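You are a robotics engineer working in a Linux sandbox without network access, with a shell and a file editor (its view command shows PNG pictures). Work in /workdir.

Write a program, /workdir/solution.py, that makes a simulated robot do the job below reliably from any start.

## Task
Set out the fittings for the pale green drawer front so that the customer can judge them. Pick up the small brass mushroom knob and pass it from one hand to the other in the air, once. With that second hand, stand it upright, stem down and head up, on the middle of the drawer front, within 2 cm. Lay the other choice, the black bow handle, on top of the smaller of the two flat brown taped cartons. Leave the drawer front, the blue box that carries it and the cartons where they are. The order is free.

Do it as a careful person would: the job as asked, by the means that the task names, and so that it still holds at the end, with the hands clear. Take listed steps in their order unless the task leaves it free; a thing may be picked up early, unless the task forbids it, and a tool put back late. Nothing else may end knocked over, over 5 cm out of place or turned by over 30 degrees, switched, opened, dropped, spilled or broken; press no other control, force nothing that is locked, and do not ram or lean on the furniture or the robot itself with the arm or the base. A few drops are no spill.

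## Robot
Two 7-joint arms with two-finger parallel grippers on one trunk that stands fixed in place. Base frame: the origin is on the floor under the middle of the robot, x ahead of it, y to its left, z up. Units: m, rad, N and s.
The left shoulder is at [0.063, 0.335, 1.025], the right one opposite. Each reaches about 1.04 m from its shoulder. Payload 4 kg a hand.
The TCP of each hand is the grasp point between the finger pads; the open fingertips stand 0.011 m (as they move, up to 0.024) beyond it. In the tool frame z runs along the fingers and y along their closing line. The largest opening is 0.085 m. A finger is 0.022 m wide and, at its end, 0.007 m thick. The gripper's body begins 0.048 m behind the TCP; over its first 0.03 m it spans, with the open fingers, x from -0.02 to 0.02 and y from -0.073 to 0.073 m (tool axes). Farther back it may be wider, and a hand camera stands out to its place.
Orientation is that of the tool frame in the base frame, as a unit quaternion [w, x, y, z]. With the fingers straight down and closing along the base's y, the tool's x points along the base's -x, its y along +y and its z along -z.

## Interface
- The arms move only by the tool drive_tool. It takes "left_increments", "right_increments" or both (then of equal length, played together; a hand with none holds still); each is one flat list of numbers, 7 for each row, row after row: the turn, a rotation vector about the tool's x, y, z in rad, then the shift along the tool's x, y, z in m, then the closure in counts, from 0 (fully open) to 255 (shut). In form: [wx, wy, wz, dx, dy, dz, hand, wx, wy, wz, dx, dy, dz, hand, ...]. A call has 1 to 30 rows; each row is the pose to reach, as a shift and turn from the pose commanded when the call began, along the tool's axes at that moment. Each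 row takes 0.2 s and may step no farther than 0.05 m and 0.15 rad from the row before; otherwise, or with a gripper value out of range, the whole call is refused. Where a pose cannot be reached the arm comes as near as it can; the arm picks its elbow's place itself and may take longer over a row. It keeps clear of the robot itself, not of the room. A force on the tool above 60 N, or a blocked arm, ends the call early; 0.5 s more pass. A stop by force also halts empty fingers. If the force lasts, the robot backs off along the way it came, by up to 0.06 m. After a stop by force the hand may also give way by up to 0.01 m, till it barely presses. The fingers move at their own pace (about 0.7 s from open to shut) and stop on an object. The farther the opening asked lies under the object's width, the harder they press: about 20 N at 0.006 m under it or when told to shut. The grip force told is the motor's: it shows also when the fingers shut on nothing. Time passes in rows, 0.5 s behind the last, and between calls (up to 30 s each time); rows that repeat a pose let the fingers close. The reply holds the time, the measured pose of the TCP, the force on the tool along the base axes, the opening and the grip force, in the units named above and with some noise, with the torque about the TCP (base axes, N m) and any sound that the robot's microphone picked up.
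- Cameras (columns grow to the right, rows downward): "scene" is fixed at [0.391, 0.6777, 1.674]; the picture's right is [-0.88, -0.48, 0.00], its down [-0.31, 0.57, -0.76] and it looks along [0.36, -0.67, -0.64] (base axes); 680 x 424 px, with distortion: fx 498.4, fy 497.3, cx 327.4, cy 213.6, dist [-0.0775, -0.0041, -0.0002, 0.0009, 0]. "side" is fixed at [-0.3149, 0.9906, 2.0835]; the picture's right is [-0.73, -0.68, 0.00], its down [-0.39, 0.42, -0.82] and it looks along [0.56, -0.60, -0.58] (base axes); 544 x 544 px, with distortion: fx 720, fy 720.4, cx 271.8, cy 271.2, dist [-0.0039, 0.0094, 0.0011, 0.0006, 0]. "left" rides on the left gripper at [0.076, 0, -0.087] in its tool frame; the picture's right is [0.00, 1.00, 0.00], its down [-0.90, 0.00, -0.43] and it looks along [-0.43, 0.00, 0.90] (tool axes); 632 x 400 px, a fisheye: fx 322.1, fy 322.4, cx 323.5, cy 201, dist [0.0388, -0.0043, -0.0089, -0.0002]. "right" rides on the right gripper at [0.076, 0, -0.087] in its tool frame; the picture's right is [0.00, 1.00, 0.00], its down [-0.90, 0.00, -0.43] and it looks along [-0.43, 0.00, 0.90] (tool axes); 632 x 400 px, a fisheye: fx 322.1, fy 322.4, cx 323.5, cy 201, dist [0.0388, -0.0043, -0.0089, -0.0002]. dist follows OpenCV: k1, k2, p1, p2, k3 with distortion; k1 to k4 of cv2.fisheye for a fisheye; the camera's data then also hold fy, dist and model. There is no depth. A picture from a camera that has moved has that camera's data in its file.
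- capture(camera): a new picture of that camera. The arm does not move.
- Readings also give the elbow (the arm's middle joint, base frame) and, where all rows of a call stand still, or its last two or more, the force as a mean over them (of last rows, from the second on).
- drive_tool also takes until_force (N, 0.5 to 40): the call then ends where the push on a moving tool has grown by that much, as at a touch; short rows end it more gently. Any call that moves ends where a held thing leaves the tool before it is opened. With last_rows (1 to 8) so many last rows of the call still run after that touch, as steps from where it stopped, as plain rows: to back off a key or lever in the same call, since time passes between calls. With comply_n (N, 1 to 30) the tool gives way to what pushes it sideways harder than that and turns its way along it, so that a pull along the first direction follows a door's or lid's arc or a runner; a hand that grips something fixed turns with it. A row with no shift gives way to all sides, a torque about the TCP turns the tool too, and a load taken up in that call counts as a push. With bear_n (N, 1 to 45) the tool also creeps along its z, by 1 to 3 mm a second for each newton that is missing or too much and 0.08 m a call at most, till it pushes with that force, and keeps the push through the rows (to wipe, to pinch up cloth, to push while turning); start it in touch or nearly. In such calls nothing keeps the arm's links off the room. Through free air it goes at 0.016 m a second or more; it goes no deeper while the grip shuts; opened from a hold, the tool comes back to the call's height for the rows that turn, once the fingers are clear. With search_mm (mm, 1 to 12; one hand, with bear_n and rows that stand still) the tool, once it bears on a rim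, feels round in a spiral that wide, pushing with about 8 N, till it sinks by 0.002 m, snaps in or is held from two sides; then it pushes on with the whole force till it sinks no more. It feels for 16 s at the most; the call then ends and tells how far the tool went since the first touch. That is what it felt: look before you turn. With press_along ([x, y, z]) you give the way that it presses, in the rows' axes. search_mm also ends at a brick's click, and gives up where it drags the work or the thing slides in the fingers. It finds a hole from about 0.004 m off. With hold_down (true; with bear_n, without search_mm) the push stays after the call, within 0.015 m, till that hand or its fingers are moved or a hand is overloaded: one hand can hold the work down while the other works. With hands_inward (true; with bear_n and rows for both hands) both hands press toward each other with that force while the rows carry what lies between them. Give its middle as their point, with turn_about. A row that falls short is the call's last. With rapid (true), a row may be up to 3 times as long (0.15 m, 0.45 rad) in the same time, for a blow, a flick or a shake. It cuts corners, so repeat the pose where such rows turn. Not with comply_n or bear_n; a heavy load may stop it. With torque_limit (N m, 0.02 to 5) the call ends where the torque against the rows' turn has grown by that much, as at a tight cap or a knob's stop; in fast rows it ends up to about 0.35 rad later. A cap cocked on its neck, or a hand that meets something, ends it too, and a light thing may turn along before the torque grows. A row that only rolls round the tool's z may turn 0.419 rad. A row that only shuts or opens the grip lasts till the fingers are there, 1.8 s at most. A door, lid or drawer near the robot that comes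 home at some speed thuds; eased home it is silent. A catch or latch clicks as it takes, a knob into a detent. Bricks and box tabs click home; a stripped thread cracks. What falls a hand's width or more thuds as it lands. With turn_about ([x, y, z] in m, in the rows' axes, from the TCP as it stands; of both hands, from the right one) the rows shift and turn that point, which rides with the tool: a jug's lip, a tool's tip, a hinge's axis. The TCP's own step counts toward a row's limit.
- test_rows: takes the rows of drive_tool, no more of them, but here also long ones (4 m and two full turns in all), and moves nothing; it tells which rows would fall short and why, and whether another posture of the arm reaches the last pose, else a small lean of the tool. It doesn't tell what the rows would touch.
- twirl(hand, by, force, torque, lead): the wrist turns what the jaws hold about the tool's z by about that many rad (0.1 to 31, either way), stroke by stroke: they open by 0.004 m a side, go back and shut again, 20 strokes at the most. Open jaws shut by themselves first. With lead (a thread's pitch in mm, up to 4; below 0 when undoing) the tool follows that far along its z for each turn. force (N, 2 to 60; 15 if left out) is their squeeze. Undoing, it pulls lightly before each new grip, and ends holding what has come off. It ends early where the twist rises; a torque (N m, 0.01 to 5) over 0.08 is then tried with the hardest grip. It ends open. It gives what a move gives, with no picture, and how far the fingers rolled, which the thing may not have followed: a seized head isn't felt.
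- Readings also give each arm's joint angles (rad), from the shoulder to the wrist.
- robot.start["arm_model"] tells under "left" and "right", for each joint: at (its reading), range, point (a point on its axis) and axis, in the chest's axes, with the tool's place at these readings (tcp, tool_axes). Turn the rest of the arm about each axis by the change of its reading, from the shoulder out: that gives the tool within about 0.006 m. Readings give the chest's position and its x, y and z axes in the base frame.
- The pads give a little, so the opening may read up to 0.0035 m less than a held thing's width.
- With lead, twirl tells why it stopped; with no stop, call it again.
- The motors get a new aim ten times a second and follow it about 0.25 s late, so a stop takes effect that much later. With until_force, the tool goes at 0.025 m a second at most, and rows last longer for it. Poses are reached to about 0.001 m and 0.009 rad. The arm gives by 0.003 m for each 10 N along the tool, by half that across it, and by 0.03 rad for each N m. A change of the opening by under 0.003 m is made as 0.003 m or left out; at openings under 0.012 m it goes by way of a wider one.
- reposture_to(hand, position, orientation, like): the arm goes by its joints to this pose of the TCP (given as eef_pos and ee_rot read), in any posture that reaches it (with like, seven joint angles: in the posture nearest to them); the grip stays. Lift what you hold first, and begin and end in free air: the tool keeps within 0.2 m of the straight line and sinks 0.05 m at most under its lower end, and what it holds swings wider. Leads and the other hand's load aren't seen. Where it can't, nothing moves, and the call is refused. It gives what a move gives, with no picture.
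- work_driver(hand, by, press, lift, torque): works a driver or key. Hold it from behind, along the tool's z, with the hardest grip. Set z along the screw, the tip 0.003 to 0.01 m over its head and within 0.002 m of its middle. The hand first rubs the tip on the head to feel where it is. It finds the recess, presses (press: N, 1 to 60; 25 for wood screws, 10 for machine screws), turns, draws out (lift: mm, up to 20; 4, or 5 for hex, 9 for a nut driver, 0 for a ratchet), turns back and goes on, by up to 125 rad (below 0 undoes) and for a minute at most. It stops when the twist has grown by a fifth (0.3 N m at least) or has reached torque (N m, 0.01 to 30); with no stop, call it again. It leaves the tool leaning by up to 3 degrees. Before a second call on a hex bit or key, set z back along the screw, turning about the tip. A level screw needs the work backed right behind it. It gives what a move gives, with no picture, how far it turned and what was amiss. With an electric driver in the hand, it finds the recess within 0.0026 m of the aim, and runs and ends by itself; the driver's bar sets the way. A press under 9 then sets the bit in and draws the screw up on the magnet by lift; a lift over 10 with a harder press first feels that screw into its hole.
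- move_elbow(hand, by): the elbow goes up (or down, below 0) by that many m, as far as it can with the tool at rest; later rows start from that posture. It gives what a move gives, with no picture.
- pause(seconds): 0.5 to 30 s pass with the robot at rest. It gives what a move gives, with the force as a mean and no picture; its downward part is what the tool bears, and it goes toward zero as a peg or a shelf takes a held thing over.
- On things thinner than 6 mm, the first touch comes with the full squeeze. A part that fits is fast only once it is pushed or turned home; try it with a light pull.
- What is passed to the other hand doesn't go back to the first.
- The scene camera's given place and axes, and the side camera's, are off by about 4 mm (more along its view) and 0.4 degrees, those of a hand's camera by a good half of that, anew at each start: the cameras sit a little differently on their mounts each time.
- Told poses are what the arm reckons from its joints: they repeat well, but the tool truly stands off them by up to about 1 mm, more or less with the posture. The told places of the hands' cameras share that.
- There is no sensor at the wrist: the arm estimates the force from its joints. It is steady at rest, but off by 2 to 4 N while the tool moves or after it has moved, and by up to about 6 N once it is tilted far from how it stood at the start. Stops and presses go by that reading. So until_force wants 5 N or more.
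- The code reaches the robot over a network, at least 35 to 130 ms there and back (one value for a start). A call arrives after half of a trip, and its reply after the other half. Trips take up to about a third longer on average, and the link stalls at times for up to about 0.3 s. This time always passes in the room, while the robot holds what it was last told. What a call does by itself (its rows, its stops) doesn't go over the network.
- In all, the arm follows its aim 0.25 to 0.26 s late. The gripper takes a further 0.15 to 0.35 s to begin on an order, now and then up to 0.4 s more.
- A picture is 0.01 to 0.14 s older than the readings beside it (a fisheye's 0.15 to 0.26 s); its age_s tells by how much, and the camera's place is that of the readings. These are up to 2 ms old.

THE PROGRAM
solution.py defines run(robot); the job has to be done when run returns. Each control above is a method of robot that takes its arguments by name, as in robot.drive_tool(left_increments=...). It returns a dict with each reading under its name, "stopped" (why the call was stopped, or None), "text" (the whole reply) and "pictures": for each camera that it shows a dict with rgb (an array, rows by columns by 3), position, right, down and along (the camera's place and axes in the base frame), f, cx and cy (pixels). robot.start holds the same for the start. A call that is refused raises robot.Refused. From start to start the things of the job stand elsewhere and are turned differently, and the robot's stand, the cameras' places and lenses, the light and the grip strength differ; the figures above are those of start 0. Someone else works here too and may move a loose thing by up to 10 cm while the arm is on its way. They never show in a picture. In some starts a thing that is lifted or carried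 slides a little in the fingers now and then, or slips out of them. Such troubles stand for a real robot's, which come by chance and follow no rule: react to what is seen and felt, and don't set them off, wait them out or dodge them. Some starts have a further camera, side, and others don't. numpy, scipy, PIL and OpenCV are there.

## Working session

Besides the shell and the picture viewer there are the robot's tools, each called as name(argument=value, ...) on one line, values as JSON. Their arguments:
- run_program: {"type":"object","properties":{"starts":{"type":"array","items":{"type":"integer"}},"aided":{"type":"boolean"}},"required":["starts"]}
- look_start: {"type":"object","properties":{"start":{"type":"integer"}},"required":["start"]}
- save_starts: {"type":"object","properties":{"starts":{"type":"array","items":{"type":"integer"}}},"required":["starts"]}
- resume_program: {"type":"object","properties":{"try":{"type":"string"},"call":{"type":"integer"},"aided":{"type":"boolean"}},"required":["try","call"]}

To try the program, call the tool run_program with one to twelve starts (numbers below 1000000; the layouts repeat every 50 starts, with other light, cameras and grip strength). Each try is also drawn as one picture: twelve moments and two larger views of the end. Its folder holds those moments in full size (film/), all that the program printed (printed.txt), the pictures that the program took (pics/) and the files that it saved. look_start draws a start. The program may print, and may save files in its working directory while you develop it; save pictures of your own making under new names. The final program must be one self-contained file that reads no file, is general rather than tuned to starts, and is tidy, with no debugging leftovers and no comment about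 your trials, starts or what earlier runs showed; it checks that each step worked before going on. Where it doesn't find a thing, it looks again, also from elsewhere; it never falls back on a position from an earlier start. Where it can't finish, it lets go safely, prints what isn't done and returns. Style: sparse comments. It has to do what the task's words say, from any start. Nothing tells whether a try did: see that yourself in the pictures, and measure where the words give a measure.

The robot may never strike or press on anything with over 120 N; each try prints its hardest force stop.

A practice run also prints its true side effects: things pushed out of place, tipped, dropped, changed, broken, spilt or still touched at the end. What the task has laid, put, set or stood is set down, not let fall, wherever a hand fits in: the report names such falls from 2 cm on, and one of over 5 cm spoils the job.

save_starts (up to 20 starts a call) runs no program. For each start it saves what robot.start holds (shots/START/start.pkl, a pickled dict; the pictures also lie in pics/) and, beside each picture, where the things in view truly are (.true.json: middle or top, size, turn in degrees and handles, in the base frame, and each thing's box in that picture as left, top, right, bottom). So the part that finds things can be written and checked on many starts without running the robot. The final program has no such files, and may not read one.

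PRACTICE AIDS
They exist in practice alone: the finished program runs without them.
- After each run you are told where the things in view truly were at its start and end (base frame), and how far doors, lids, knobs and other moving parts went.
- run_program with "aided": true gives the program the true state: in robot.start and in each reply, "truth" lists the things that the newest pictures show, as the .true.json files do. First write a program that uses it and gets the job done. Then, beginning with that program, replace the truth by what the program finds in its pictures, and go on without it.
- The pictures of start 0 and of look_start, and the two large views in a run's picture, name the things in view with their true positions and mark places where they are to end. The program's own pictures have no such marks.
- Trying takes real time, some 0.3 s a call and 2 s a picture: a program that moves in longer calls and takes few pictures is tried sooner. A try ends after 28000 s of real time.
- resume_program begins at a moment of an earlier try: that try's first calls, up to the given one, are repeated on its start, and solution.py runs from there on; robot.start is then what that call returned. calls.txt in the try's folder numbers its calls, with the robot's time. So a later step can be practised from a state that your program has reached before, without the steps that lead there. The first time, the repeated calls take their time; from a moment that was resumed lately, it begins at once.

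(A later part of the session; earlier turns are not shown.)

```bash
cd /workdir && cat src/a_geometry.py
```

```text
"""Lays the bow handle on the small carton, passes the brass knob from hand to
hand and stands it on the middle of the drawer front.

The knob is too small for two slanted grips at once. So the first hand takes it
along its axis (if that is out of reach, after standing it on a nearer spot) and
the second hand takes the head crosswise, from the side.
"""
from collections import namedtuple
from functools import lru_cache

import cv2
import numpy as np
from scipy.ndimage import map_coordinates
from scipy.optimize import least_squares
from scipy.spatial.transform import Rotation

HANDS = ("left", "right")
X, Y, UP = np.eye(3)

# Sizes of the things and heights of their tops, in m.
FRONT_SIZE, FRONT_TOP = (0.300, 0.140), 1.067
SMALL_SIZE, SMALL_TOP = (0.262, 0.580), 0.975
LARGE_SIZE, LARGE_TOP = (0.340, 0.650), 0.920
COUNTER_TOP = 0.870
BAR_LENGTH, BAR_WIDTH, BAR_HEIGHT, POST_LENGTH = 0.150, 0.009, 0.012, 0.023
# The knob's outline as (radius, height), from the middle of the head's rim.
KNOB_HEAD = np.array([(0.0125, 0.006), (0.0155, 0.002), (0.0155, -0.002), (0.005, -0.007)])
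KNOB_STEM = np.array([(0.005, -0.007), (0.005, -0.015)])
KNOB_FOOT = np.array([(0.005, -0.015), (0.008, -0.019), (0.008, -0.020)])
KNOB_WIDTH = 0.031
LYING_SLOPE = np.radians(22.5)

WRIST_BACK = 0.3095
MAX_REACH = 0.731
CAMERA_AT = np.array([0.076, 0.0, -0.087])

Pose = namedtuple("Pose", "p R")
Knob = namedtuple("Knob", "head axis")
Handle = namedtuple("Handle", "bar along posts")


class Setback(Exception):
    """A step did not work; it may be tried again."""


def unit(v):
    return v / np.linalg.norm(v, axis=-1, keepdims=True)


def turn(axis, angle):
    x, y, z = axis
    k = np.array([[0, -z, y], [z, 0, -x], [-y, x, 0]])
    return np.eye(3) + np.sin(angle) * k + (1 - np.cos(angle)) * k @ k


def turn_between(a, b):
    """The least rotation that takes direction a to direction b."""
    normal = np.cross(a, b)
    if np.linalg.norm(normal) < 1e-9:
        return np.eye(3) if a @ b > 0 else turn(Y, np.pi)
    return turn(unit(normal), np.arctan2(np.linalg.norm(normal), a @ b))


def rotvec(R):
    return Rotation.from_matrix(R).as_rotvec()


def heading(v):
    return np.arctan2(v[1], v[0])


def level(angle):
    return np.array([np.cos(angle), np.sin(angle), 0.0])


def degrees(*angles):
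    return np.radians(angles)


def aim(azimuth, dip, roll=0.0):
    """Tool axes with the fingers along a compass angle and dip, camera on top."""
    z = level(azimuth) * np.cos(dip) - UP * np.sin(dip)
    y = level(azimuth - np.pi / 2)
    return np.stack([np.cross(y, z), y, z], 1) @ turn(UP, roll)


def pose_at(point, R, in_tool):
    """The pose that brings a point of the tool frame to a point in the room."""
    return Pose(point - R @ in_tool, R)


def shifted(pose, by):
    return Pose(pose.p + by, pose.R)


def backed(pose, by):
    return shifted(pose, -by * pose.R[:, 2])


def between(a, b, step, angle_step):
    """Poses on the straight way from a to b, without a."""
    w = rotvec(a.R.T @ b.R)
    n = max(1, int(np.ceil(max(np.linalg.norm(b.p - a.p) / step, np.linalg.norm(w) / angle_step))))
    turns = Rotation.from_rotvec(np.outer(np.arange(1, n + 1) / n, w)).as_matrix()
    return [Pose(a.p + (b.p - a.p) * (k + 1) / n, a.R @ turns[k]) for k in range(n)]


def box_points(x, y, z, spacing):
    axes = [np.linspace(a, b, max(2, int(np.ceil(abs(b - a) / spacing)) + 1)) for a, b in (x, y, z)]
    grid = np.stack(np.meshgrid(*axes), -1).reshape(-1, 3)
    return grid[np.any((grid == grid.min(0)) | (grid == grid.max(0)), 1)]


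def ring_points(outline, n=24):
    a = np.arange(n) * 2 * np.pi / n
    return np.array([(r * np.cos(t), r * np.sin(t), z) for r, z in outline for t in a])


def fingertip(width):
    return np.sqrt(0.0575 ** 2 - (width / 2 - 0.0057) ** 2) - 0.034


def link_points(a, b, half_x):
    """A finger link between two joints given as (y, z)."""
    side = unit(np.array([b[1] - a[1], a[0] - b[0]])) * 0.006
    end = unit(np.subtract(b, a)) * 0.005
    line = np.linspace(a, b, 2 + int(np.linalg.norm(np.subtract(b, a)) / 0.008))
    rim = np.vstack([line + side, line - side, a - end, b + end])
    return np.array([(x, *yz) for x in (-half_x, 0, half_x) for yz in rim])


@lru_cache(None)
def hand_points(width):
    """Points on the finger pads and on the rest of the hand, in the tool frame."""
    half, tip = width / 2, fingertip(width)
    joint = np.array([half + 0.0075, tip - 0.0445])
    outer, pivot = joint + (0.018, -0.0065), np.array([0.0132, -0.0785])
    swing = heading(joint - pivot) - 1.0
    crank = np.array([0.0306, -0.0845]) + 0.0318 * level(swing)[:2]
    pads = np.vstack([box_points((-0.011, 0.011), (half, half + 0.007), (tip - 0.037, tip), 0.008),
                      box_points((-0.007, 0.007), (half + 0.008, half + 0.013), (tip - 0.037, tip - 0.007), 0.01)])
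    links = np.vstack([link_points(joint, outer, 0.014), link_points(outer, crank, 0.014),
                       link_points(pivot, (joint + pivot) / 2, 0.0195), link_points((joint + pivot) / 2, joint, 0.016)])
    body = [box_points((-0.02, 0.02), (-0.04, 0.04), (-0.1, -0.07), 0.02),
            box_points((-0.014, 0.014), (-0.015, 0.015), (-0.07, -0.052), 0.015),
            box_points((-0.055, -0.035), (-0.018, 0.018), (-0.124, -0.086), 0.01),
            box_points((0.06, 0.099), (-0.018, 0.018), (-0.123, -0.086), 0.02),
            box_points((0.04, 0.081), (-0.047, 0.047), (-0.186, -0.134), 0.026),
            ring_points([(0.039, z) for z in np.arange(-0.26, -0.099, 0.02)], 12),
            ring_points([(0.05, z) for z in (-0.28, -0.31, -0.34)], 10)]
    mirror = (1, -1, 1)
    return np.vstack([pads, pads * mirror]), np.vstack([links, links * mirror] + body)


def knob_points(knob, outline=np.vstack([KNOB_HEAD, KNOB_FOOT]), n=12):
    return knob.head + ring_points(outline, n) @ turn_between(UP, knob.axis).T


def rest_height(axis):
    """How high the middle of the head's rim is when the knob touches a level top."""
    return -knob_points(Knob(np.zeros(3), axis), n=36)[:, 2].min()


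class Slab:
    """A level box, given by the middle of its top."""

    def __init__(self, top, yaw, size, height, rounding=0.0):
        self.top, self.yaw, self.size, self.height = np.array(top, float), yaw, np.array(size), height
        self.R, self.rounding = turn(UP, yaw), rounding

    def at(self, u, v, z=None):
        p = self.top + self.R @ (u, v, 0.0)
        return p if z is None else np.array([p[0], p[1], z])

    def local(self, points):
        return (points - self.top) @ self.R

    def inset(self, points):
        """How far inside the outline the points are, seen from above."""
        return (self.size / 2 - abs(self.local(points)[..., :2])).min(-1)

    def distance(self, points):
        half = np.r_[self.size, self.height] / 2
        d = abs(self.local(points) + UP * half[2]) - half + self.rounding
        return np.linalg.norm(np.maximum(d, 0), axis=-1) + np.minimum(d.max(-1), 0) - self.rounding


class Room:
    """The kitchen unit, placed by the drawer front: u runs to the wall, v to the left."""

    def __init__(self, middle, yaw):
        self.set_front(middle, yaw)
        at = self.front.at
        self.small = Slab(at(0.038, 0.017, SMALL_TOP), yaw, SMALL_SIZE, 0.055)
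        self.large = Slab(at(0.004, 0.046, LARGE_TOP), yaw, LARGE_SIZE, 0.05)
        self.counter = Slab(at(-0.1, -0.575, COUNTER_TOP), yaw, (0.6, 0.71), 0.87)
        self.fixed = [Slab(at(-0.11, 0.5, COUNTER_TOP), yaw, (0.62, 1.5), 0.87),
                      Slab(at(0.44, 0, 2.5), yaw, (0.5, 4), 2.5),
                      Slab(at(0, -1.2, 2.5), yaw, (4, 0.5), 2.5),
                      Slab(at(0.02, 0.4, 2.5), yaw, (0.4, 1.9), 1.0),
                      Slab(at(0.09, -0.8, 1.3), yaw, (0.23, 0.33), 0.06)]
        self.loose = []

    def set_front(self, middle, yaw):
        self.front = Slab((*middle[:2], FRONT_TOP), yaw, FRONT_SIZE, 0.018)
        self.box = Slab(self.front.at(0.02, 0, 1.049), yaw, (0.138, 0.21), 0.1, rounding=0.018)

    def tops(self):
        return [self.front, self.small, self.large, self.counter]

    def solids(self):
        return self.tops() + [self.box] + self.fixed + self.loose

    def distance(self, points):
        """The least distance of a set of points from the room."""
        middle = points.mean(0)
        radius = np.linalg.norm(points - middle, axis=1).max()
        near = [s for s in self.solids() if s.distance(middle) < radius + 0.06]
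        return min([s.distance(points).min() for s in near] + [0.06])

    def gap(self, pose, width, load=None):
        """Clearance of a hand; the pads and what they hold may come closer than the rest."""
        pads, rest = hand_points(width)
        if load is not None:
            pads = np.vstack([pads, load])
        return min(self.distance(pose.p + pads @ pose.R.T) + 0.005, self.distance(pose.p + rest @ pose.R.T))

    def free_radius(self, top, points):
        """How far points on a top are from its edges and from what stands on or over it."""
        others = [s for s in self.tops() + [self.box] + self.loose if s.top[2] > top.top[2] + 1e-3]
        flat = [np.linalg.norm(np.maximum(abs(s.local(points)[..., :2]) - s.size / 2, 0), axis=-1) for s in others]
        return np.min([top.inset(points)] + flat, 0)

    def spots(self, top, spacing=0.02):
        us, vs = (np.arange(-s / 2 + 0.01, s / 2, spacing) for s in top.size)
        points = np.array([top.at(u, v) for u in us for v in vs])
        return points, self.free_radius(top, points)


class Chain:
    """Kinematics of one arm."""

    EASY = np.array([0, 0.4, 0, 1.4, 0, 0.8, 0])

    def __init__(self, start, hand):
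        model = start["arm_model"][hand]
        chest, axes = np.array(start["chest position"]), np.array(start["chest axes"])
        self.zero = np.array(model["at"])
        self.low, self.high = np.array(model["range"]).T
        self.points = chest + np.array(model["point"]) @ axes
        self.axes = unit(np.array(model["axis"]) @ axes)
        self.tool = Pose(chest + np.array(model["tcp"]) @ axes, (np.array(model["tool_axes"]) @ axes).T)
        self.shoulder = self.points[1]

    def forward(self, q):
        R, t, points, axes = np.eye(3), np.zeros(3), [], []
        for point, axis, angle in zip(self.points, self.axes, q - self.zero):
            points.append(R @ point + t)
            axes.append(R @ axis)
            S = turn(axis, angle)
            t, R = t + R @ (point - S @ point), R @ S
        return Pose(R @ self.tool.p + t, R @ self.tool.R), np.array(points), np.array(axes)

    def track(self, q, goal, rounds, elbow_up=False):
        """The least joint motion towards a pose, as the arm itself makes it, and what is left."""
        for _ in range(rounds + 1):
            pose, points, axes = self.forward(q)
            error = np.r_[goal.p - pose.p, 0.3 * rotvec(goal.R @ pose.R.T)]
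            if np.linalg.norm(error) < 3e-4 and not elbow_up:
                break
            J = np.vstack([np.cross(axes, pose.p - points).T, 0.3 * axes.T])
            inverse = J.T @ np.linalg.inv(J @ J.T + 1e-4 * np.eye(6))
            step = inverse @ error
            if elbow_up:
                pull = -q * (0, 0, 0.3, 0, 0.06, 0, 0.03)
                step += pull - inverse @ (J @ pull)
            q = np.clip(q + step / max(1, abs(step).max() / 0.3), self.low + 0.03, self.high - 0.03)
        return q, np.linalg.norm(error)

    def posture(self, goal):
        """An elbow-up posture for a pose, or None."""
        seed = self.EASY.copy()
        seed[0] = heading(self.wrist(goal) - self.shoulder) * np.sign(self.axes[0, 2])
        q, error = self.track(self.track(seed, goal, 25, elbow_up=True)[0], goal, 30)
        return q if error < 1e-3 else None

    def wrist(self, pose):
        return pose.p - WRIST_BACK * pose.R[:, 2]

    def stretch(self, pose):
        return np.linalg.norm(self.wrist(pose) - self.shoulder)

    def reaches(self, pose):
        return 0.3 < self.stretch(pose) < MAX_REACH

    def strain(self, pose):
        """A cost for an arm that is nearly straight or tightly folded."""
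        s = self.stretch(pose)
        return max(0, s - 0.7) / 0.03 + max(0, 0.42 - s) / 0.06

    def bearing(self, point):
        return heading(point - self.shoulder)

    def links(self, q):
        """Points on the middle line of the upper arm and the forearm."""
        points = self.forward(q)[1]
        return np.vstack([np.linspace(points[2], points[3], 4), np.linspace(points[3], points[5], 7)])
```

```bash
cd /workdir && cat src/c_plans.py work/offline.py
```

```text
# Planning

KNOB_JAWS, HANDLE_JAWS, PASS_JAWS = 0.046, 0.040, 0.050
AXIAL_HOLD = np.array([0.0, 0.0, 0.017])
PASS_HOLD, PASS_DIP = np.array([0.002, 0.0, 0.015]), np.radians(14)
GOOD_GAP, LEAST_GAP = 0.010, 0.002


def best_plan(chain, options, penalty):
    """The cheapest of (cost, pose, ...) options once a costly penalty (None: no good) is added."""
    best, best_cost = None, np.inf
    for option in sorted(options, key=lambda o: o[0]):
        if option[0] >= best_cost - 0.05:
            break
        extra = penalty(*option[1:])
        if extra is not None and option[0] + extra < best_cost and chain.posture(option[1]) is not None:
            best, best_cost = option, option[0] + extra
    return best and (best_cost, *best[1:])


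def approach_penalty(room, pose, widths, least=LEAST_GAP, backs=(0.02, 0.045, 0.08)):
    """A cost for the tightest place on the way along the fingers to a pose."""
    gap = np.inf
    for back, width in [(0, w) for w in widths] + [(b, max(widths)) for b in backs]:
        gap = min(gap, room.gap(backed(pose, back), width))
        if gap < least:
            return None
    return 8 * (max(0, GOOD_GAP - gap) / GOOD_GAP) ** 2


def pad_hold(R, height, width, hold, clear=0.003):
    """Where between the pads to hold a thing at this height, so that they clear the top below."""
    tip = fingertip(width)
    corners = np.array([(x, y, tip) for x in (-0.011, 0.011) for y in (-width / 2 - 0.007, width / 2 + 0.007)])
    lack = clear - height - ((corners - hold) @ R[2]).min()
    if lack > 0:
        down = -R[2] * (1, 0, 1)
        hold = hold + down * lack / (down @ down)
    return hold if abs(hold[0]) < 0.008 and hold[2] < tip - 0.002 else None


def hold_angle(axis):
    """The knob's axis in the tool: 0 with the head to the camera, 90 degrees with it to the palm."""
    return np.arctan2(-axis[2], axis[0])


def held_axis(angle):
    return np.array([np.cos(angle), 0, -np.sin(angle)])


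def knob_grips(chain, knob, dips=np.radians(np.r_[20:70:5, 70:91:10])):
    """Grips across the rim of the knob's head as (cost, pose, hold angle)."""
    bearing = chain.bearing(knob.head)
    if abs(knob.axis[2]) > 0.7:
        turns = [(bearing + a, dip, roll) for a in np.radians(np.arange(-90, 91, 7.5)) for dip in dips
                 for roll in (degrees(0, -12, 12, -24, 24) if dip < 1 else [0])]
    else:
        turns = [(heading(knob.axis) + a, dip, 0) for a in (0, np.pi) for dip in np.radians(np.arange(25, 121, 5))]
    height = rest_height(knob.axis)
    for azimuth, dip, roll in turns:
        R = aim(azimuth, dip, roll)
        hold = pad_hold(R, height, KNOB_WIDTH, AXIAL_HOLD - UP * 0.004 * abs(np.cos(dip)))
        if hold is not None and chain.reaches(pose := pose_at(knob.head, R, hold)):
            cost = chain.strain(pose) + 5 * abs(roll) + 0.5 * (1 - np.cos(azimuth - bearing))
            yield cost, pose, hold_angle(R.T @ knob.axis)


def plan_knob_pick(room, chain, knob, wanted, least=LEAST_GAP):
    """The best grip; wanted(angle) is the cost of a hold angle."""
    options = [(cost + wanted(angle), pose, angle) for cost, pose, angle in knob_grips(chain, knob)]
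    return best_plan(chain, options, lambda pose, _: approach_penalty(room, pose, (KNOB_WIDTH, KNOB_JAWS), least))


def want_axial(angle):
    off = abs(angle - np.pi / 2)
    return 0 if off < 0.03 else 6 + 2 * abs(angle - np.radians(50))


def plan_standing(room, chain, held, spot, leans=(0,), shorts=(0,)):
    """The pose that stands a held knob on a spot; if need be leaning a little, or short of the spot."""
    bearing, options = chain.bearing(spot), []
    upright = aim(0, hold_angle(held.axis))
    for lean in leans:
        for azimuth in bearing + np.radians(np.arange(-100, 101, 4)):
            R = turn(UP, azimuth) @ turn(Y, lean) @ upright
            head = spot + UP * rest_height(R @ held.axis) if lean else spot + UP * 0.02
            for short in shorts:
                pose = pose_at(head - short * level(bearing), R, held.head)
                if chain.reaches(shifted(pose, 0.008 * UP)):
                    cost = chain.strain(pose) + 20 * abs(lean) + 250 * short + 2 * (1 - np.cos(azimuth - bearing))
                    options.append((cost, pose))
    return best_plan(chain, options, lambda pose: approach_penalty(room, pose, (KNOB_WIDTH, KNOB_JAWS), backs=(0.02, 0.05)))


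def plan_on_front(room, chain, held):
    return plan_standing(room, chain, held, room.front.top, degrees(0, 4, 8, 11), (0, 0.004, 0.008, 0.011))


def plan_regrip_spot(room, chain, held, near):
    """A pose that stands the knob where the same hand can take it from straight above."""
    spots = []
    for top in (room.small, room.large, room.counter):
        for point, free in zip(*room.spots(top, 0.0125 if top is room.large else 0.02)):
            above = pose_at(point + 0.045 * UP, aim(0, np.pi / 2), AXIAL_HOLD)
            if free > 0.024 and chain.reaches(above):
                cost = 3 * np.linalg.norm(point - near) + 0.05 / min(free, 0.06) + 0.3 * chain.strain(above)
                spots.append((cost, point))
    for _, point in sorted(spots, key=lambda s: s[0])[:60]:
        grips = [(cost, pose) for cost, pose, _ in knob_grips(chain, Knob(point + 0.02 * UP, UP), [np.pi / 2])]
        if best_plan(chain, grips, lambda pose: approach_penalty(room, pose, (KNOB_JAWS,), 0.007)):
            plan = plan_standing(room, chain, held, point)
            if plan:
                return plan[1]
    return None


def taker_pose(giver, held, side):
    """The crosswise grip on a knob that the giver holds along its axis."""
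    R = giver.R @ aim(side * np.pi / 2, np.pi / 2).T @ aim(0, PASS_DIP)
    return pose_at(giver.p + giver.R @ held.head, R, PASS_HOLD)


def plan_pass(room, giver, taker):
    """The giver's pose for the pass, low over the drawer front, and the side that the taker comes from."""
    options, held = [], Knob(AXIAL_HOLD, -UP)
    for u, rise in [(u, rise) for u in (-0.02, -0.06, -0.1) for rise in (0.06, 0.075, 0.09, 0.12)]:
        head = room.front.at(u, 0, FRONT_TOP + rise)
        for swing in np.radians(np.arange(-40, 41, 10)):
            for dip in degrees(-5, 0, 5, 10, 15, 20):
                for roll in np.radians(np.arange(-60, 61, 10)):
                    R = aim(taker.bearing(head) + swing, dip, roll)
                    second = pose_at(head, R, PASS_HOLD)
                    if not taker.reaches(second):
                        continue
                    for side in (-1, 1):
                        first = pose_at(head, R @ aim(0, PASS_DIP).T @ aim(side * np.pi / 2, np.pi / 2), AXIAL_HOLD)
                        if first.R[2, 0] > 0 and giver.reaches(first) and giver.reaches(backed(first, 0.05)):
                            cost = 30 * rise - 10 * u + abs(roll) + abs(swing) + giver.strain(first) + taker.strain(second)
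                            options.append((cost, first, side))

    def penalty(first, side):
        second = taker_pose(first, held, side)
        if min(room.gap(second, PASS_JAWS), room.gap(backed(second, 0.07), PASS_JAWS), room.gap(first, PASS_JAWS)) < 0.02:
            return None
        return None if taker.posture(second) is None else 0

    plan = best_plan(giver, options, penalty)
    return plan and plan[1:]


def handle_frame(handle):
    return np.stack([handle.along, handle.posts, np.cross(handle.along, handle.posts)], 1)


def handle_points(handle):
    shape = box_points((-BAR_LENGTH / 2, BAR_LENGTH / 2), (-BAR_WIDTH / 2, BAR_WIDTH / 2 + POST_LENGTH),
                       (-BAR_HEIGHT / 2, BAR_HEIGHT / 2), 0.03)
    return handle.bar + shape @ handle_frame(handle).T


def handle_in_tool(handle, pose):
    return Handle(pose.R.T @ (handle.bar - pose.p), pose.R.T @ handle.along, pose.R.T @ handle.posts)


def handle_grips(chain, handle):
    """Grips across the middle of the bar as (cost, pose, dip)."""
    for azimuth in heading(handle.along) + np.array([0, np.pi]):
        for dip in np.radians(np.arange(30, 111, 5)):
            for lean in degrees(0, -7, 7, -14, 14, -21, 21):
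                R = turn(level(azimuth), lean) @ aim(azimuth, dip)
                hold = pad_hold(R, BAR_HEIGHT / 2, BAR_WIDTH, np.array([0, 0, 0.017]), clear=0.002)
                if hold is not None and chain.reaches(shifted(pose := pose_at(handle.bar, R, hold), 0.01 * UP)):
                    yield chain.strain(pose) + 25 * abs(lean) - np.cos(azimuth - chain.bearing(handle.bar)), pose, dip


def plan_laying(room, chain, held, top, spots, spread=90):
    """The pose that lays a held handle flat, well inside the free part of a top."""
    up = handle_frame(held)[:, 2]
    flat = turn_between(up * np.sign(up @ (1, 0, -1)), UP)
    flat = turn(UP, -heading(flat @ held.along * np.sign((flat @ held.along) @ flat @ (1, 0, 1)))) @ flat
    outline, options = handle_points(held), []
    for spot in spots:
        for swing in np.radians(np.arange(-spread, spread + 1, 10)):
            pose = pose_at(spot + UP * BAR_HEIGHT / 2, turn(UP, chain.bearing(spot) + swing) @ flat, held.bar)
            if chain.reaches(shifted(pose, 0.02 * UP)):
                free = room.free_radius(top, pose.p + outline @ pose.R.T).min()
                if free > 0.012:
                    options.append((chain.strain(pose) + 0.08 / min(free, 0.05) + abs(swing), pose))
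    return best_plan(chain, options, lambda pose: approach_penalty(room, shifted(pose, 0.002 * UP), (BAR_WIDTH, HANDLE_JAWS)))


def free_spots(room, top, least, spacing):
    points, free = room.spots(top, spacing)
    return points[free > least]


def plan_handle_pick(room, chain, handle):
    """The best grip on the handle; one that can also lay it on the carton is preferred."""
    spots, laying = free_spots(room, room.small, 0.04, 0.025), {}

    def penalty(pose, dip):
        tight = approach_penalty(room, pose, (BAR_WIDTH, HANDLE_JAWS))
        if tight is None:
            return None
        if dip not in laying:
            square = pose_at(handle.bar, aim(heading(handle.along), dip), np.array([0, 0, 0.02]))
            plan = plan_laying(room, chain, handle_in_tool(handle, square), room.small, spots, 50)
            laying[dip] = min(plan[0], 9) if plan else 9
        return tight + laying[dip]

    return best_plan(chain, list(handle_grips(chain, handle)), penalty)
import sys,time; sys.path.insert(0,'/workdir/work')
from geo import load
exec(open('/workdir/src/a_geometry.py').read()+open('/workdir/src/c_plans.py').read())
np.set_printoptions(linewidth=200,suppress=True,precision=3)
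def desc(room,ch,pose,w):
    z=pose.R[:,2]; return 'az%4d dip%3d roll%3d st%.3f gap%4.1f'%(np.degrees(heading(-pose.R[:,1])-np.pi/2+np.pi)%360-180,np.degrees(np.arcsin(-z[2])),np.degrees(np.arcsin(pose.R[2,1])),ch.stretch(pose),1e3*room.gap(pose,w))
for i in eval(sys.argv[1]):
    s,th=load(i); D=th['drawer front']; room=Room(D['centre'],np.radians(D['yaw'])); ch={h:Chain(s,h) for h in HANDS}
    K=Knob(np.array(th['brass knob']['centre'])+.007*UP,UP); t0=time.time()
    g,t=('right','left') if i==29 else ('left','right')
    pk=plan_knob_pick(room,ch[g],K,want_axial,-.01); t1=time.time()
    if not pk: print(i,'NO PICK'); continue
    held=Knob(pk[1].R.T@(K.head-pk[1].p),held_axis(pk[2]))
    rg=plan_regrip_spot(room,ch[g],held,K.head); t2=time.time()
    ps=plan_pass(room,ch[g],ch[t]); t3=time.time()
    pl=plan_on_front(room,ch[t],Knob(PASS_HOLD,held_axis(PASS_DIP))); t4=time.time()
    print(i,'K',room.front.local(K.head)[:2],desc(room,ch[g],pk[1],KNOB_JAWS),'| rg',rg and room.front.local(rg.p+rg.R@held.head)[:2],'| pass',ps and (room.front.local(ps[0].p+ps[0].R@AXIAL_HOLD)[[0,2]]),'| place',pl and desc(room,ch[t],pl[1],KNOB_JAWS),pl and '%.0f'%(1e3*np.linalg.norm(room.front.local(pl[1].p+pl[1].R@PASS_HOLD)[:2])),'t',np.diff([t0,t1,t2,t3,t4]).round(0))
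```

```bash
cd /workdir && cat work/geo.py work/padfit.py work/explib.py work/mont.py; cat solution.py
```

```text
import numpy as np, cv2, pickle, json, glob
def project(pic, P):
    P=np.asarray(P,float); d=P-pic['position']
    x,y,z=d@pic['right'],d@pic['down'],d@pic['along']
    k=pic['dist']
    if pic['model']=='fisheye':
        r=np.maximum(np.hypot(x,y),1e-9); t=np.arctan2(r,z); t2=t*t
        s=t*(1+t2*(k[0]+t2*(k[1]+t2*(k[2]+t2*k[3]))))/r
        a,b=x*s,y*s
    else:
        z=np.maximum(z,1e-6); x,y=x/z,y/z; r2=x*x+y*y
        s=1+r2*(k[0]+r2*(k[1]+r2*k[4]))
        a=x*s+2*k[2]*x*y+k[3]*(r2+2*x*x); b=y*s+k[2]*(r2+2*y*y)+2*k[3]*x*y
    return np.stack([pic['cx']+pic['f']*a,pic['cy']+pic['fy']*b],-1)
def rays(pic, uv):
    uv=np.asarray(uv,float); a=(uv[...,0]-pic['cx'])/pic['f']; b=(uv[...,1]-pic['cy'])/pic['fy']; k=pic['dist']
    if pic['model']=='fisheye':
        r=np.maximum(np.hypot(a,b),1e-9); t=r.copy()
        for _ in range(8):
            t2=t*t; t=r/(1+t2*(k[0]+t2*(k[1]+t2*(k[2]+t2*k[3]))))
        x,y,z=a/r*np.sin(t),b/r*np.sin(t),np.cos(t)
    else:
        x,y=a,b
        for _ in range(8):
            r2=x*x+y*y; s=1+r2*(k[0]+r2*(k[1]+r2*k[4]))
            x,y=(a-2*k[2]*x*y-k[3]*(r2+2*x*x))/s,(b-k[2]*(r2+2*y*y)-2*k[3]*x*y)/s
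        z=np.ones_like(x)
    d=x[...,None]*pic['right']+y[...,None]*pic['down']+z[...,None]*pic['along']
    return d/np.linalg.norm(d,axis=-1,keepdims=True)
def load(i):
    s=pickle.load(open(f'/workdir/shots/{i}/start.pkl','rb')); th={}
    for f in glob.glob(f'/workdir/shots/{i}/pics/*.true.json'):
        for t in json.load(open(f))['things']: th.setdefault(t['name'],t)
    return s,th
def room(th):
    d=th['drawer front']; a=np.radians(d['yaw'])
    return np.array([[np.cos(a),-np.sin(a),0],[np.sin(a),np.cos(a),0],[0,0,1]]),np.array(d['centre'][:2]+[0])
def drawbox(im,pic,R,o,lo,hi,col,sc=1):
    import itertools
    c=np.array(list(itertools.product(*zip(lo,hi))),float)
    for i in range(8):
        for j in range(i):
            if bin(i^j).count('1')==1:
                P=np.linspace(c[i],c[j],30)@R.T+o
                P=P[(P-pic['position'])@pic['along']>0.05]
                if len(P)<2: continue
                uv=project(pic,P); 
                if pic['model']!='fisheye':
                    d=P-pic['position']; uv=uv[np.hypot(d@pic['right'],d@pic['down'])/(d@pic['along'])<1.3]
                if len(uv)>1: cv2.polylines(im,[(((uv+.5)*sc-.5)*16).astype(np.int32)],False,col,1,cv2.LINE_AA,4)
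def loadpic(png):
    p=json.load(open(png[:-4]+'.json'))
    for k in ('position','right','down','along','dist'): p[k]=np.array(p[k])
    p['rgb']=cv2.imread(png)[...,::-1].copy(); return p
import sys; sys.path.insert(0,'/workdir/work')
from geo import *; from mont import mont
from scipy.spatial.transform import Rotation as Rot
from scipy.ndimage import map_coordinates
from scipy.optimize import minimize
def rot(q): return Rot.from_quat([q[1],q[2],q[3],q[0]]).as_matrix()
def segs(m):
    yo,yi,zr,zt,y0,xl,z2=m
    return [((11,yo,zr+2),(11,yo,zt-10),1),((11,yi,zr+2),(11,yi,zt-3),-1),((11,yi+1,zr),(11,yo-1,zr),1),((11,yi+1,zt),(11,yo-2,zt),0),((-8,y0,z2),(8,y0,z2),0),((xl,y0,zr+3),(xl,y0,zt-3),0)]
def pts(m,w):
    h=w/2*1e3; tip=-34+np.sqrt(57.5**2-(h-5.7)**2); P=[];Q=[];S=[]
    for s in (1,-1):
        for a,b,sg in segs(m):
            L=(np.linspace(a,b,8)+[0,h,tip])*[1,s,1]/1e3; P.append(L); Q.append(L+(L[-1]-L[0])*.01); S.append(sg)
    return np.array(P),np.array(Q),np.array(S)
data=[]
for i in range(50):
    s,th=load(i)
    for h in ('left','right'):
        pic=s['pictures'][h]; p=np.array(s[h+'_eef_pos']); R=rot(s[h+'_ee_rot'])
        t=dict(pic,position=R.T@(pic['position']-p),**{k:R.T@pic[k] for k in ('right','down','along')})
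        g=cv2.GaussianBlur(np.log(pic['rgb'].mean(2).astype(np.float32)+10),(0,0),.7)
        data.append((t,np.gradient(g),s[h+'_gripper_width']))
print(np.mean([d[0]['position'] for d in data],0),np.std([d[0]['position'] for d in data],0))
def score(d,m,D,per=False):
    t,(gv,gu),w=d; P,Q,S=pts(m,w)
    tg=project(t,Q)-project(t,P); n=np.stack([-tg[...,1],tg[...,0]],-1); n/=np.linalg.norm(n,axis=-1,keepdims=True)
    uv=project(t,P[None]-D[:,None,None]); c=[uv[...,1],uv[...,0]]
    g=(map_coordinates(gu,c,order=1)*n[...,0]+map_coordinates(gv,c,order=1)*n[...,1])
    g=np.sign(g)*np.sqrt(abs(g)+.01)-np.sign(g)*.1
    sg=np.array([-1,1,-1,0,0,0,1,-1,1,0,0,0])*SG
    v=np.where(sg[:,None]!=0,g*sg[:,None],abs(g)).mean(-1)
    return g.mean(-1) if per else v.sum(-1)
def grid(r,n): a=np.linspace(-r,r,n); return np.stack(np.meshgrid(a,a,a),-1).reshape(-1,3)
def fit(d,m):
    c=np.zeros(3)
    for r,n in ((.005,15),(.001,7),(.0003,5)):
        D=c+grid(r,n); sc=score(d,m,D); c=D[sc.argmax()]
    return c,sc.max()
m=np.array([7.0,1.6,-35,-.5,0,-10.5,.5]); SG=1
if __name__=='__main__':
  for it in range(4):
    F=[fit(d,m) for d in data]; D=np.array([f[0] for f in F]); print(it,m.round(2),'mean',(D.mean(0)*1e3).round(2),'std',(D.std(0)*1e3).round(2),'max',(abs(D).max(0)*1e3).round(1),np.percentile([f[1] for f in F],[0,10,50]).round(2),flush=True)
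    per=np.mean([score(d,m,c[None],True)[0] for d,c in zip(data,D)],0); print(per.round(2))
    D=D-D.mean(0)
    for k in range(7):
        c=[]
        for e in np.arange(-1.5,1.6,.15):
            m2=m.copy(); m2[k]+=e; c.append((sum(score(d,m2,x[None])[0] for d,x in zip(data,D)),e))
        m[k]+=max(c)[1]
import numpy as np, pickle
from scipy.spatial.transform import Rotation as Rot
def rot(q): return Rot.from_quat([q[1],q[2],q[3],q[0]]).as_matrix()
def quat(R):
    q=Rot.from_matrix(R).as_quat(); return [float(q[3]),float(q[0]),float(q[1]),float(q[2])]
def aim(az,el):
    az,el=np.radians(az),np.radians(el)
    z=np.array([np.cos(az)*np.cos(el),np.sin(az)*np.cos(el),-np.sin(el)])
    y=np.array([np.sin(az),-np.cos(az),0]); return np.stack([np.cross(y,z),y,z],1)
def spin(axis,a):
    x,y,z=axis; K=np.array([[0,-z,y],[z,0,-x],[-y,x,0]]); return np.eye(3)+np.sin(a)*K+(1-np.cos(a))*K@K
class Chain:
    def __init__(s,start,h):
        m=start['arm_model'][h]; C=np.array(start['chest axes']).T; c=np.array(start['chest position'])
        s.at=np.array(m['at']); s.lo,s.hi=np.array(m['range']).T
        s.pt=np.array(m['point'])@C.T+c; s.ax=np.array(m['axis'])@C.T; s.ax/=np.linalg.norm(s.ax,axis=1)[:,None]
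        s.tcp=C@m['tcp']+c; s.R=C@np.array(m['tool_axes']).T
    def fk(s,q):
        R=np.eye(3); t=np.zeros(3); P=[];A=[]
        for i in range(7):
            P.append(R@s.pt[i]+t); A.append(R@s.ax[i])
            S=spin(s.ax[i],q[i]-s.at[i]); t=t+R@(s.pt[i]-S@s.pt[i]); R=R@S
        return R@s.tcp+t,R@s.R,np.array(P),np.array(A)
    def ik(s,p,R,q0,pull=None,n=60):
        q=np.array(q0,float)
        for it in range(n):
            p1,R1,P,A=s.fk(q)
            e=np.r_[p-p1,.3*Rot.from_matrix(R@R1.T).as_rotvec()]
            J=np.vstack([np.cross(A,p1-P).T,.3*A.T]); Ji=J.T@np.linalg.inv(J@J.T+1e-4*np.eye(6))
            dq=Ji@e
            if pull is not None and it<n-15:
                g=.3*(pull-q)*[0,0,1,0,1,0,0]; dq+=g-Ji@(J@g)
            q=np.clip(q+dq/max(1,abs(dq).max()/.3),s.lo+.02,s.hi-.02)
        return q,np.linalg.norm(e)
class B:
    def __init__(s,robot):
        s.r=robot; s.st=dict(robot.start); s.g={'left':0,'right':0}; s.ch={h:Chain(robot.start,h) for h in s.g}; s.log=[]
    def pose(s,h): return np.array(s.st[h+'_eef_pos']),rot(s.st[h+'_ee_rot'])
    def up(s,r):
        s.st.update({k:v for k,v in r.items()}); return r
    def rows(s,h,p,R,g,step=.045,ang=.14):
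        p0,R0=s.pose(h); d=R0.T@(np.array(p)-p0); w=Rot.from_matrix(R0.T@R).as_rotvec()
        n=int(max(1,np.ceil(np.linalg.norm(d)/step),np.ceil(np.linalg.norm(w)/ang)))
        return [float(x) for k in range(1,n+1) for x in [*(w*k/n),*(d*k/n),g]]
    def rep(s,h,r,p,R):
        p1,R1=s.pose(h)
        print(h,'t',r['clock'],'err',np.round(p1-p,4),round(Rot.from_matrix(R1.T@R).magnitude(),4),r['stopped'],r[h+'_joint angles'],r[h+'_ft_force'],r[h+'_gripper_width'],r[h+'_finger_force'])
    def move(s,h,p,R,g=None,step=.045,hold=0,**kw):
        if g is not None: s.g[h]=g
        rows=s.rows(h,p,R,s.g[h],step); rows+=rows[-7:]*hold
        r=s.up(s.r.drive_tool(**{h+'_increments':rows[:210]},**kw)); s.rep(h,r,p,R); return r
    def jump(s,h,p,R):
        seed=np.array([0,.4,0,1.4,0,.8,0]); q,e=s.ch[h].ik(np.array(p),R,seed,seed*0)
        print('ik',q.round(2),round(e,4))
        try: r=s.up(s.r.reposture_to(hand=h,position=[float(x) for x in p],orientation=quat(R),like=[float(x) for x in q])); s.rep(h,r,p,R)
        except s.r.Refused as ex: print('refused',ex)
    def cap(s,c):
        pic=s.up(s.r.capture(camera=c))['pictures'][c]
        s.log.append((c,pic,s.pose('left'),s.pose('right'),s.st['left_gripper_width'],s.st['right_gripper_width'],s.st.get('truth')))
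        pickle.dump(s.log,open('log.pkl','wb')); return pic
import sys, cv2, numpy as np
def mont(ims, cols, out, size=None):
    if size is None: size=(max(i.shape[1] for i in ims),max(i.shape[0] for i in ims))
    W,H=size
    rows=(len(ims)+cols-1)//cols
    M=np.zeros((rows*H,cols*W,3),np.uint8)
    for k,im in enumerate(ims):
        s=min(W/im.shape[1],H/im.shape[0])
        if s!=1: im=cv2.resize(im,None,fx=s,fy=s,interpolation=cv2.INTER_AREA if s<1 else cv2.INTER_CUBIC)
        im=im[:H,:W]
        M[(k//cols)*H:(k//cols)*H+im.shape[0],(k%cols)*W:(k%cols)*W+im.shape[1]]=im
    cv2.imwrite(out,M)
if __name__=='__main__':
    out=sys.argv[1]; cols=int(sys.argv[2])
    ims=[]
    for f in sys.argv[3:]:
        im=cv2.imread(f); cv2.putText(im,f[-32:],(5,15),0,0.5,(0,255,255),1); ims.append(im)
    mont(ims,cols,out)
import numpy as np, pickle
from scipy.spatial.transform import Rotation as Rot
def rot(q): return Rot.from_quat([q[1],q[2],q[3],q[0]]).as_matrix()
def quat(R):
    q=Rot.from_matrix(R).as_quat(); return [float(q[3]),float(q[0]),float(q[1]),float(q[2])]
def aim(az,el):
    az,el=np.radians(az),np.radians(el)
    z=np.array([np.cos(az)*np.cos(el),np.sin(az)*np.cos(el),-np.sin(el)])
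    y=np.array([np.sin(az),-np.cos(az),0]); return np.stack([np.cross(y,z),y,z],1)
def spin(axis,a):
    x,y,z=axis; K=np.array([[0,-z,y],[z,0,-x],[-y,x,0]]); return np.eye(3)+np.sin(a)*K+(1-np.cos(a))*K@K
class Chain:
    def __init__(s,start,h):
        m=start['arm_model'][h]; C=np.array(start['chest axes']).T; c=np.array(start['chest position'])
        s.at=np.array(m['at']); s.lo,s.hi=np.array(m['range']).T
        s.pt=np.array(m['point'])@C.T+c; s.ax=np.array(m['axis'])@C.T; s.ax/=np.linalg.norm(s.ax,axis=1)[:,None]
        s.tcp=C@m['tcp']+c; s.R=C@np.array(m['tool_axes']).T
    def fk(s,q):
        R=np.eye(3); t=np.zeros(3); P=[];A=[]
        for i in range(7):
            P.append(R@s.pt[i]+t); A.append(R@s.ax[i])
            S=spin(s.ax[i],q[i]-s.at[i]); t=t+R@(s.pt[i]-S@s.pt[i]); R=R@S
        return R@s.tcp+t,R@s.R,np.array(P),np.array(A)
    def ik(s,p,R,q0,pull=None,n=60):
        q=np.array(q0,float)
        for it in range(n):
            p1,R1,P,A=s.fk(q)
            e=np.r_[p-p1,.3*Rot.from_matrix(R@R1.T).as_rotvec()]
            J=np.vstack([np.cross(A,p1-P).T,.3*A.T]); Ji=J.T@np.linalg.inv(J@J.T+1e-4*np.eye(6))
            dq=Ji@e
            if pull is not None and it<n-15:
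                g=.3*(pull-q)*[0,0,1,0,1,0,0]; dq+=g-Ji@(J@g)
            q=np.clip(q+dq/max(1,abs(dq).max()/.3),s.lo+.02,s.hi-.02)
        return q,np.linalg.norm(e)
class B:
    def __init__(s,robot):
        s.r=robot; s.st=dict(robot.start); s.g={'left':0,'right':0}; s.ch={h:Chain(robot.start,h) for h in s.g}; s.log=[]
    def pose(s,h): return np.array(s.st[h+'_eef_pos']),rot(s.st[h+'_ee_rot'])
    def up(s,r):
        s.st.update({k:v for k,v in r.items()}); return r
    def rows(s,h,p,R,g,step=.045,ang=.14):
        p0,R0=s.pose(h); d=R0.T@(np.array(p)-p0); w=Rot.from_matrix(R0.T@R).as_rotvec()
        n=int(max(1,np.ceil(np.linalg.norm(d)/step),np.ceil(np.linalg.norm(w)/ang)))
        return [float(x) for k in range(1,n+1) for x in [*(w*k/n),*(d*k/n),g]]
    def rep(s,h,r,p,R):
        p1,R1=s.pose(h)
        print(h,'t',r['clock'],'err',np.round(p1-p,4),round(Rot.from_matrix(R1.T@R).magnitude(),4),r['stopped'],r[h+'_joint angles'],r[h+'_ft_force'],r[h+'_gripper_width'],r[h+'_finger_force'])
    def move(s,h,p,R,g=None,step=.045,hold=0,**kw):
        if g is not None: s.g[h]=g
        rows=s.rows(h,p,R,s.g[h],step); rows+=rows[-7:]*hold
        r=s.up(s.r.drive_tool(**{h+'_increments':rows[:210]},**kw)); s.rep(h,r,p,R); return r
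    def jump(s,h,p,R):
        seed=np.array([0,.4,0,1.4,0,.8,0]); q,e=s.ch[h].ik(np.array(p),R,seed,seed*0)
        print('ik',q.round(2),round(e,4))
        try: r=s.up(s.r.reposture_to(hand=h,position=[float(x) for x in p],orientation=quat(R),like=[float(x) for x in q])); s.rep(h,r,p,R)
        except s.r.Refused as ex: print('refused',ex)
    def cap(s,c):
        pic=s.up(s.r.capture(camera=c))['pictures'][c]
        s.log.append((c,pic,s.pose('left'),s.pose('right'),s.st['left_gripper_width'],s.st['right_gripper_width'],s.st.get('truth')))
        pickle.dump(s.log,open('log.pkl','wb')); return pic
def cl(w): return int(round(np.interp(w*1e3,[0,8.4,18,31.9,42,51.9,69.3,85.3],[255,230,200,160,130,100,50,0])))
def run(robot):
    b=B(robot); shot=b.cap
    T={t['name']:t for t in robot.start['truth']}
    K=np.array(T['brass knob']['centre']); D=np.array(T['drawer front']['centre'])
    def knob(h,cam):
        shot(cam); t=[t for t in b.st['truth'] if t['name']=='brass knob']
        p,R=b.pose(h)
        if t: print('   knob',t[0]['centre'],t[0]['tilt'],'in',h,(R.T@(np.array(t[0]['centre'])-p)).round(4))
    def at(h,G,R,g=(0,0,.015),**kw):
        kw.setdefault('hold',2); return b.move(h,np.array(G)-R@np.array(g),R,**kw)
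    def grip(h,w): b.move(h,*b.pose(h),g=cl(w))
    up=np.array([0,0,1.])
    b.jump('left',[.5,.4,1.2],aim(0,60))
    R=aim(0,45); G=K+.007*up
    grip('left',.046)
    at('left',G-R[:,2]*.12,R); at('left',G-R[:,2]*.03,R); at('left',G,R,step=.01)
    grip('left',0); knob('left','left')
    at('left',G+.015*up,R,step=.01)
    S=np.array([D[0]-.135,D[1]+.23,.94])
    at('left',[S[0],S[1],1.01],R); at('left',S+.008*up,R,step=.02); at('left',S-.004*up,R,until_force=5,hold=0); knob('left','left')
    grip('left',.05); 
    R=aim(0,90); at("left",S+.002*up,R,(0,0,.017)); at('left',S,R,(0,0,.017)); knob('left','left')
    grip('left',0); knob('left','left')
    at('left',S+.03*up,aim(0,85),(0,0,.017),step=.01)
    at('left',S+.16*up,aim(0,55),(0,0,.017))
    H=np.array([D[0]-.12,D[1]-.05,1.17])
    az2=45; F=aim(az2,0); F=spin(F[:,2],np.radians(-40))@spin(up,np.radians(az2))
    R2=F@aim(0,14); R1=F@aim(-90,90)
    print(R1.round(2),R2.round(2))
    at('left',H+[0,.1,0],aim(-10,50),(0,0,.017))
    b.jump('left',H-R1[:,2]*.017,R1); knob('left','left')
    grip('right',.05)
    g2=np.array([.002,0,.015])
    b.jump('right',H-R2@g2-R2[:,2]*.12,R2); knob('left','right')
    at('right',H-R2[:,2]*.05,R2,g2); knob('left','right')
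    r=at('right',H,R2,g2,step=.008,until_force=8); print(r['text']); knob('right','right'); shot('scene')
    grip('right',0); print(b.st['text']); knob('right','right'); shot('left')
    grip('left',.04); knob('right','right')
    at('left',H-R1[:,2]*.06,R1,(0,0,.017),step=.01); knob('right','right');shot('left')
    at('left',H-R1[:,2]*.15+[0,.05,0],R1,(0,0,.017))
    R=aim(60,14); G=D+[0,0,.009+.02]
    at('right',G+.06*up,R,g2); knob('right','right')
    at('right',G+.008*up,R,g2,step=.015); at('right',G-.004*up,R,g2,until_force=5,hold=0); knob('right','right'); shot('scene'); shot('left')
    grip('right',.05); at('right',G-R[:,2]*.08,R,g2,step=.015); knob('right','right')
```

```bash
cd /workdir && ls shots/0 shots/0/pics runs/008_start3 runs/008_start3/pics runs/007_start12/pics; cat shots/0/pics/000_scene.true.json | head -c 2500; python3 work/mont.py work/m1.png 2 start0/pics/000_scene.png start0/pics/000_side.png start0/pics/000_left.png start0/pics/000_right.png
```

```text
runs/007_start12/pics:
000_left.json
000_left.png
000_right.json
000_right.png
000_scene.json
000_scene.png
000_side.json
000_side.png
004_left.json
004_left.png
006_left.json
006_left.png
008_left.json
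008_left.png
011_left.json
011_left.png
013_left.json
013_left.png
017_left.json
017_left.png
022_right.json
022_right.png
025_right.json
025_right.png
029_right.json
029_right.png
031_right.json
031_right.png
035_right.json
035_right.png
045_left.json
045_left.png
047_left.json
047_left.png
052_right.json
052_right.png
055_right.json
055_right.png

runs/008_start3:
calls.txt
film
film.png
log.pkl
pics
printed.txt
solution.py

runs/008_start3/pics:
000_left.json
000_left.png
000_right.json
000_right.png
000_scene.json
000_scene.png
000_side.json
000_side.png
009_left.json
009_left.png
015_left.json
015_left.png
020_left.json
020_left.png
022_left.json
022_left.png
028_left.json
028_left.png
033_right.json
033_right.png
035_right.json
035_right.png
037_right.json
037_right.png
038_scene.json
038_scene.png
041_right.json
041_right.png
042_left.json
042_left.png
044_right.json
044_right.png
046_right.json
046_right.png
047_left.json
047_left.png
051_right.json
051_right.png
055_right.json
055_right.png
056_scene.json
056_scene.png
057_left.json
057_left.png
060_right.json
060_right.png

shots/0:
pics
start.pkl

shots/0/pics:
000_left.json
000_left.png
000_left.true.json
000_right.json
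000_right.png
000_right.true.json
000_scene.json
000_scene.png
000_scene.true.json
000_side.json
000_side.png
000_side.true.json
{"time_s": 0.0, "things": [{"name": "brass knob", "centre": [0.975, 0.231, 0.988], "size": [0.031, 0.031, 0.026], "yaw": -159.0, "tilt": 0, "foot_top_z": [0.975, 1.001], "box": [161, 248, 177, 265]}, {"name": "drawer front", "centre": [0.87, 0.08, 1.058], "size": [0.3, 0.14, 0.018], "yaw": 0.0, "tilt": 0, "foot_top_z": [1.049, 1.067], "box": [173, 161, 340, 253]}, {"name": "bow handle", "centre": [0.521, -0.641, 0.876], "size": [0.15, 0.032, 0.012], "yaw": 137.0, "tilt": 0, "foot_top_z": [0.87, 0.882], "box": [482, 136, 520, 167]}, {"name": "runner kit carton", "centre": [0.908, 0.097, 0.947], "size": [0.58, 0.262, 0.055], "yaw": -90.0, "tilt": 0, "foot_top_z": [0.92, 0.975], "box": [88, 149, 357, 380]}]}
```

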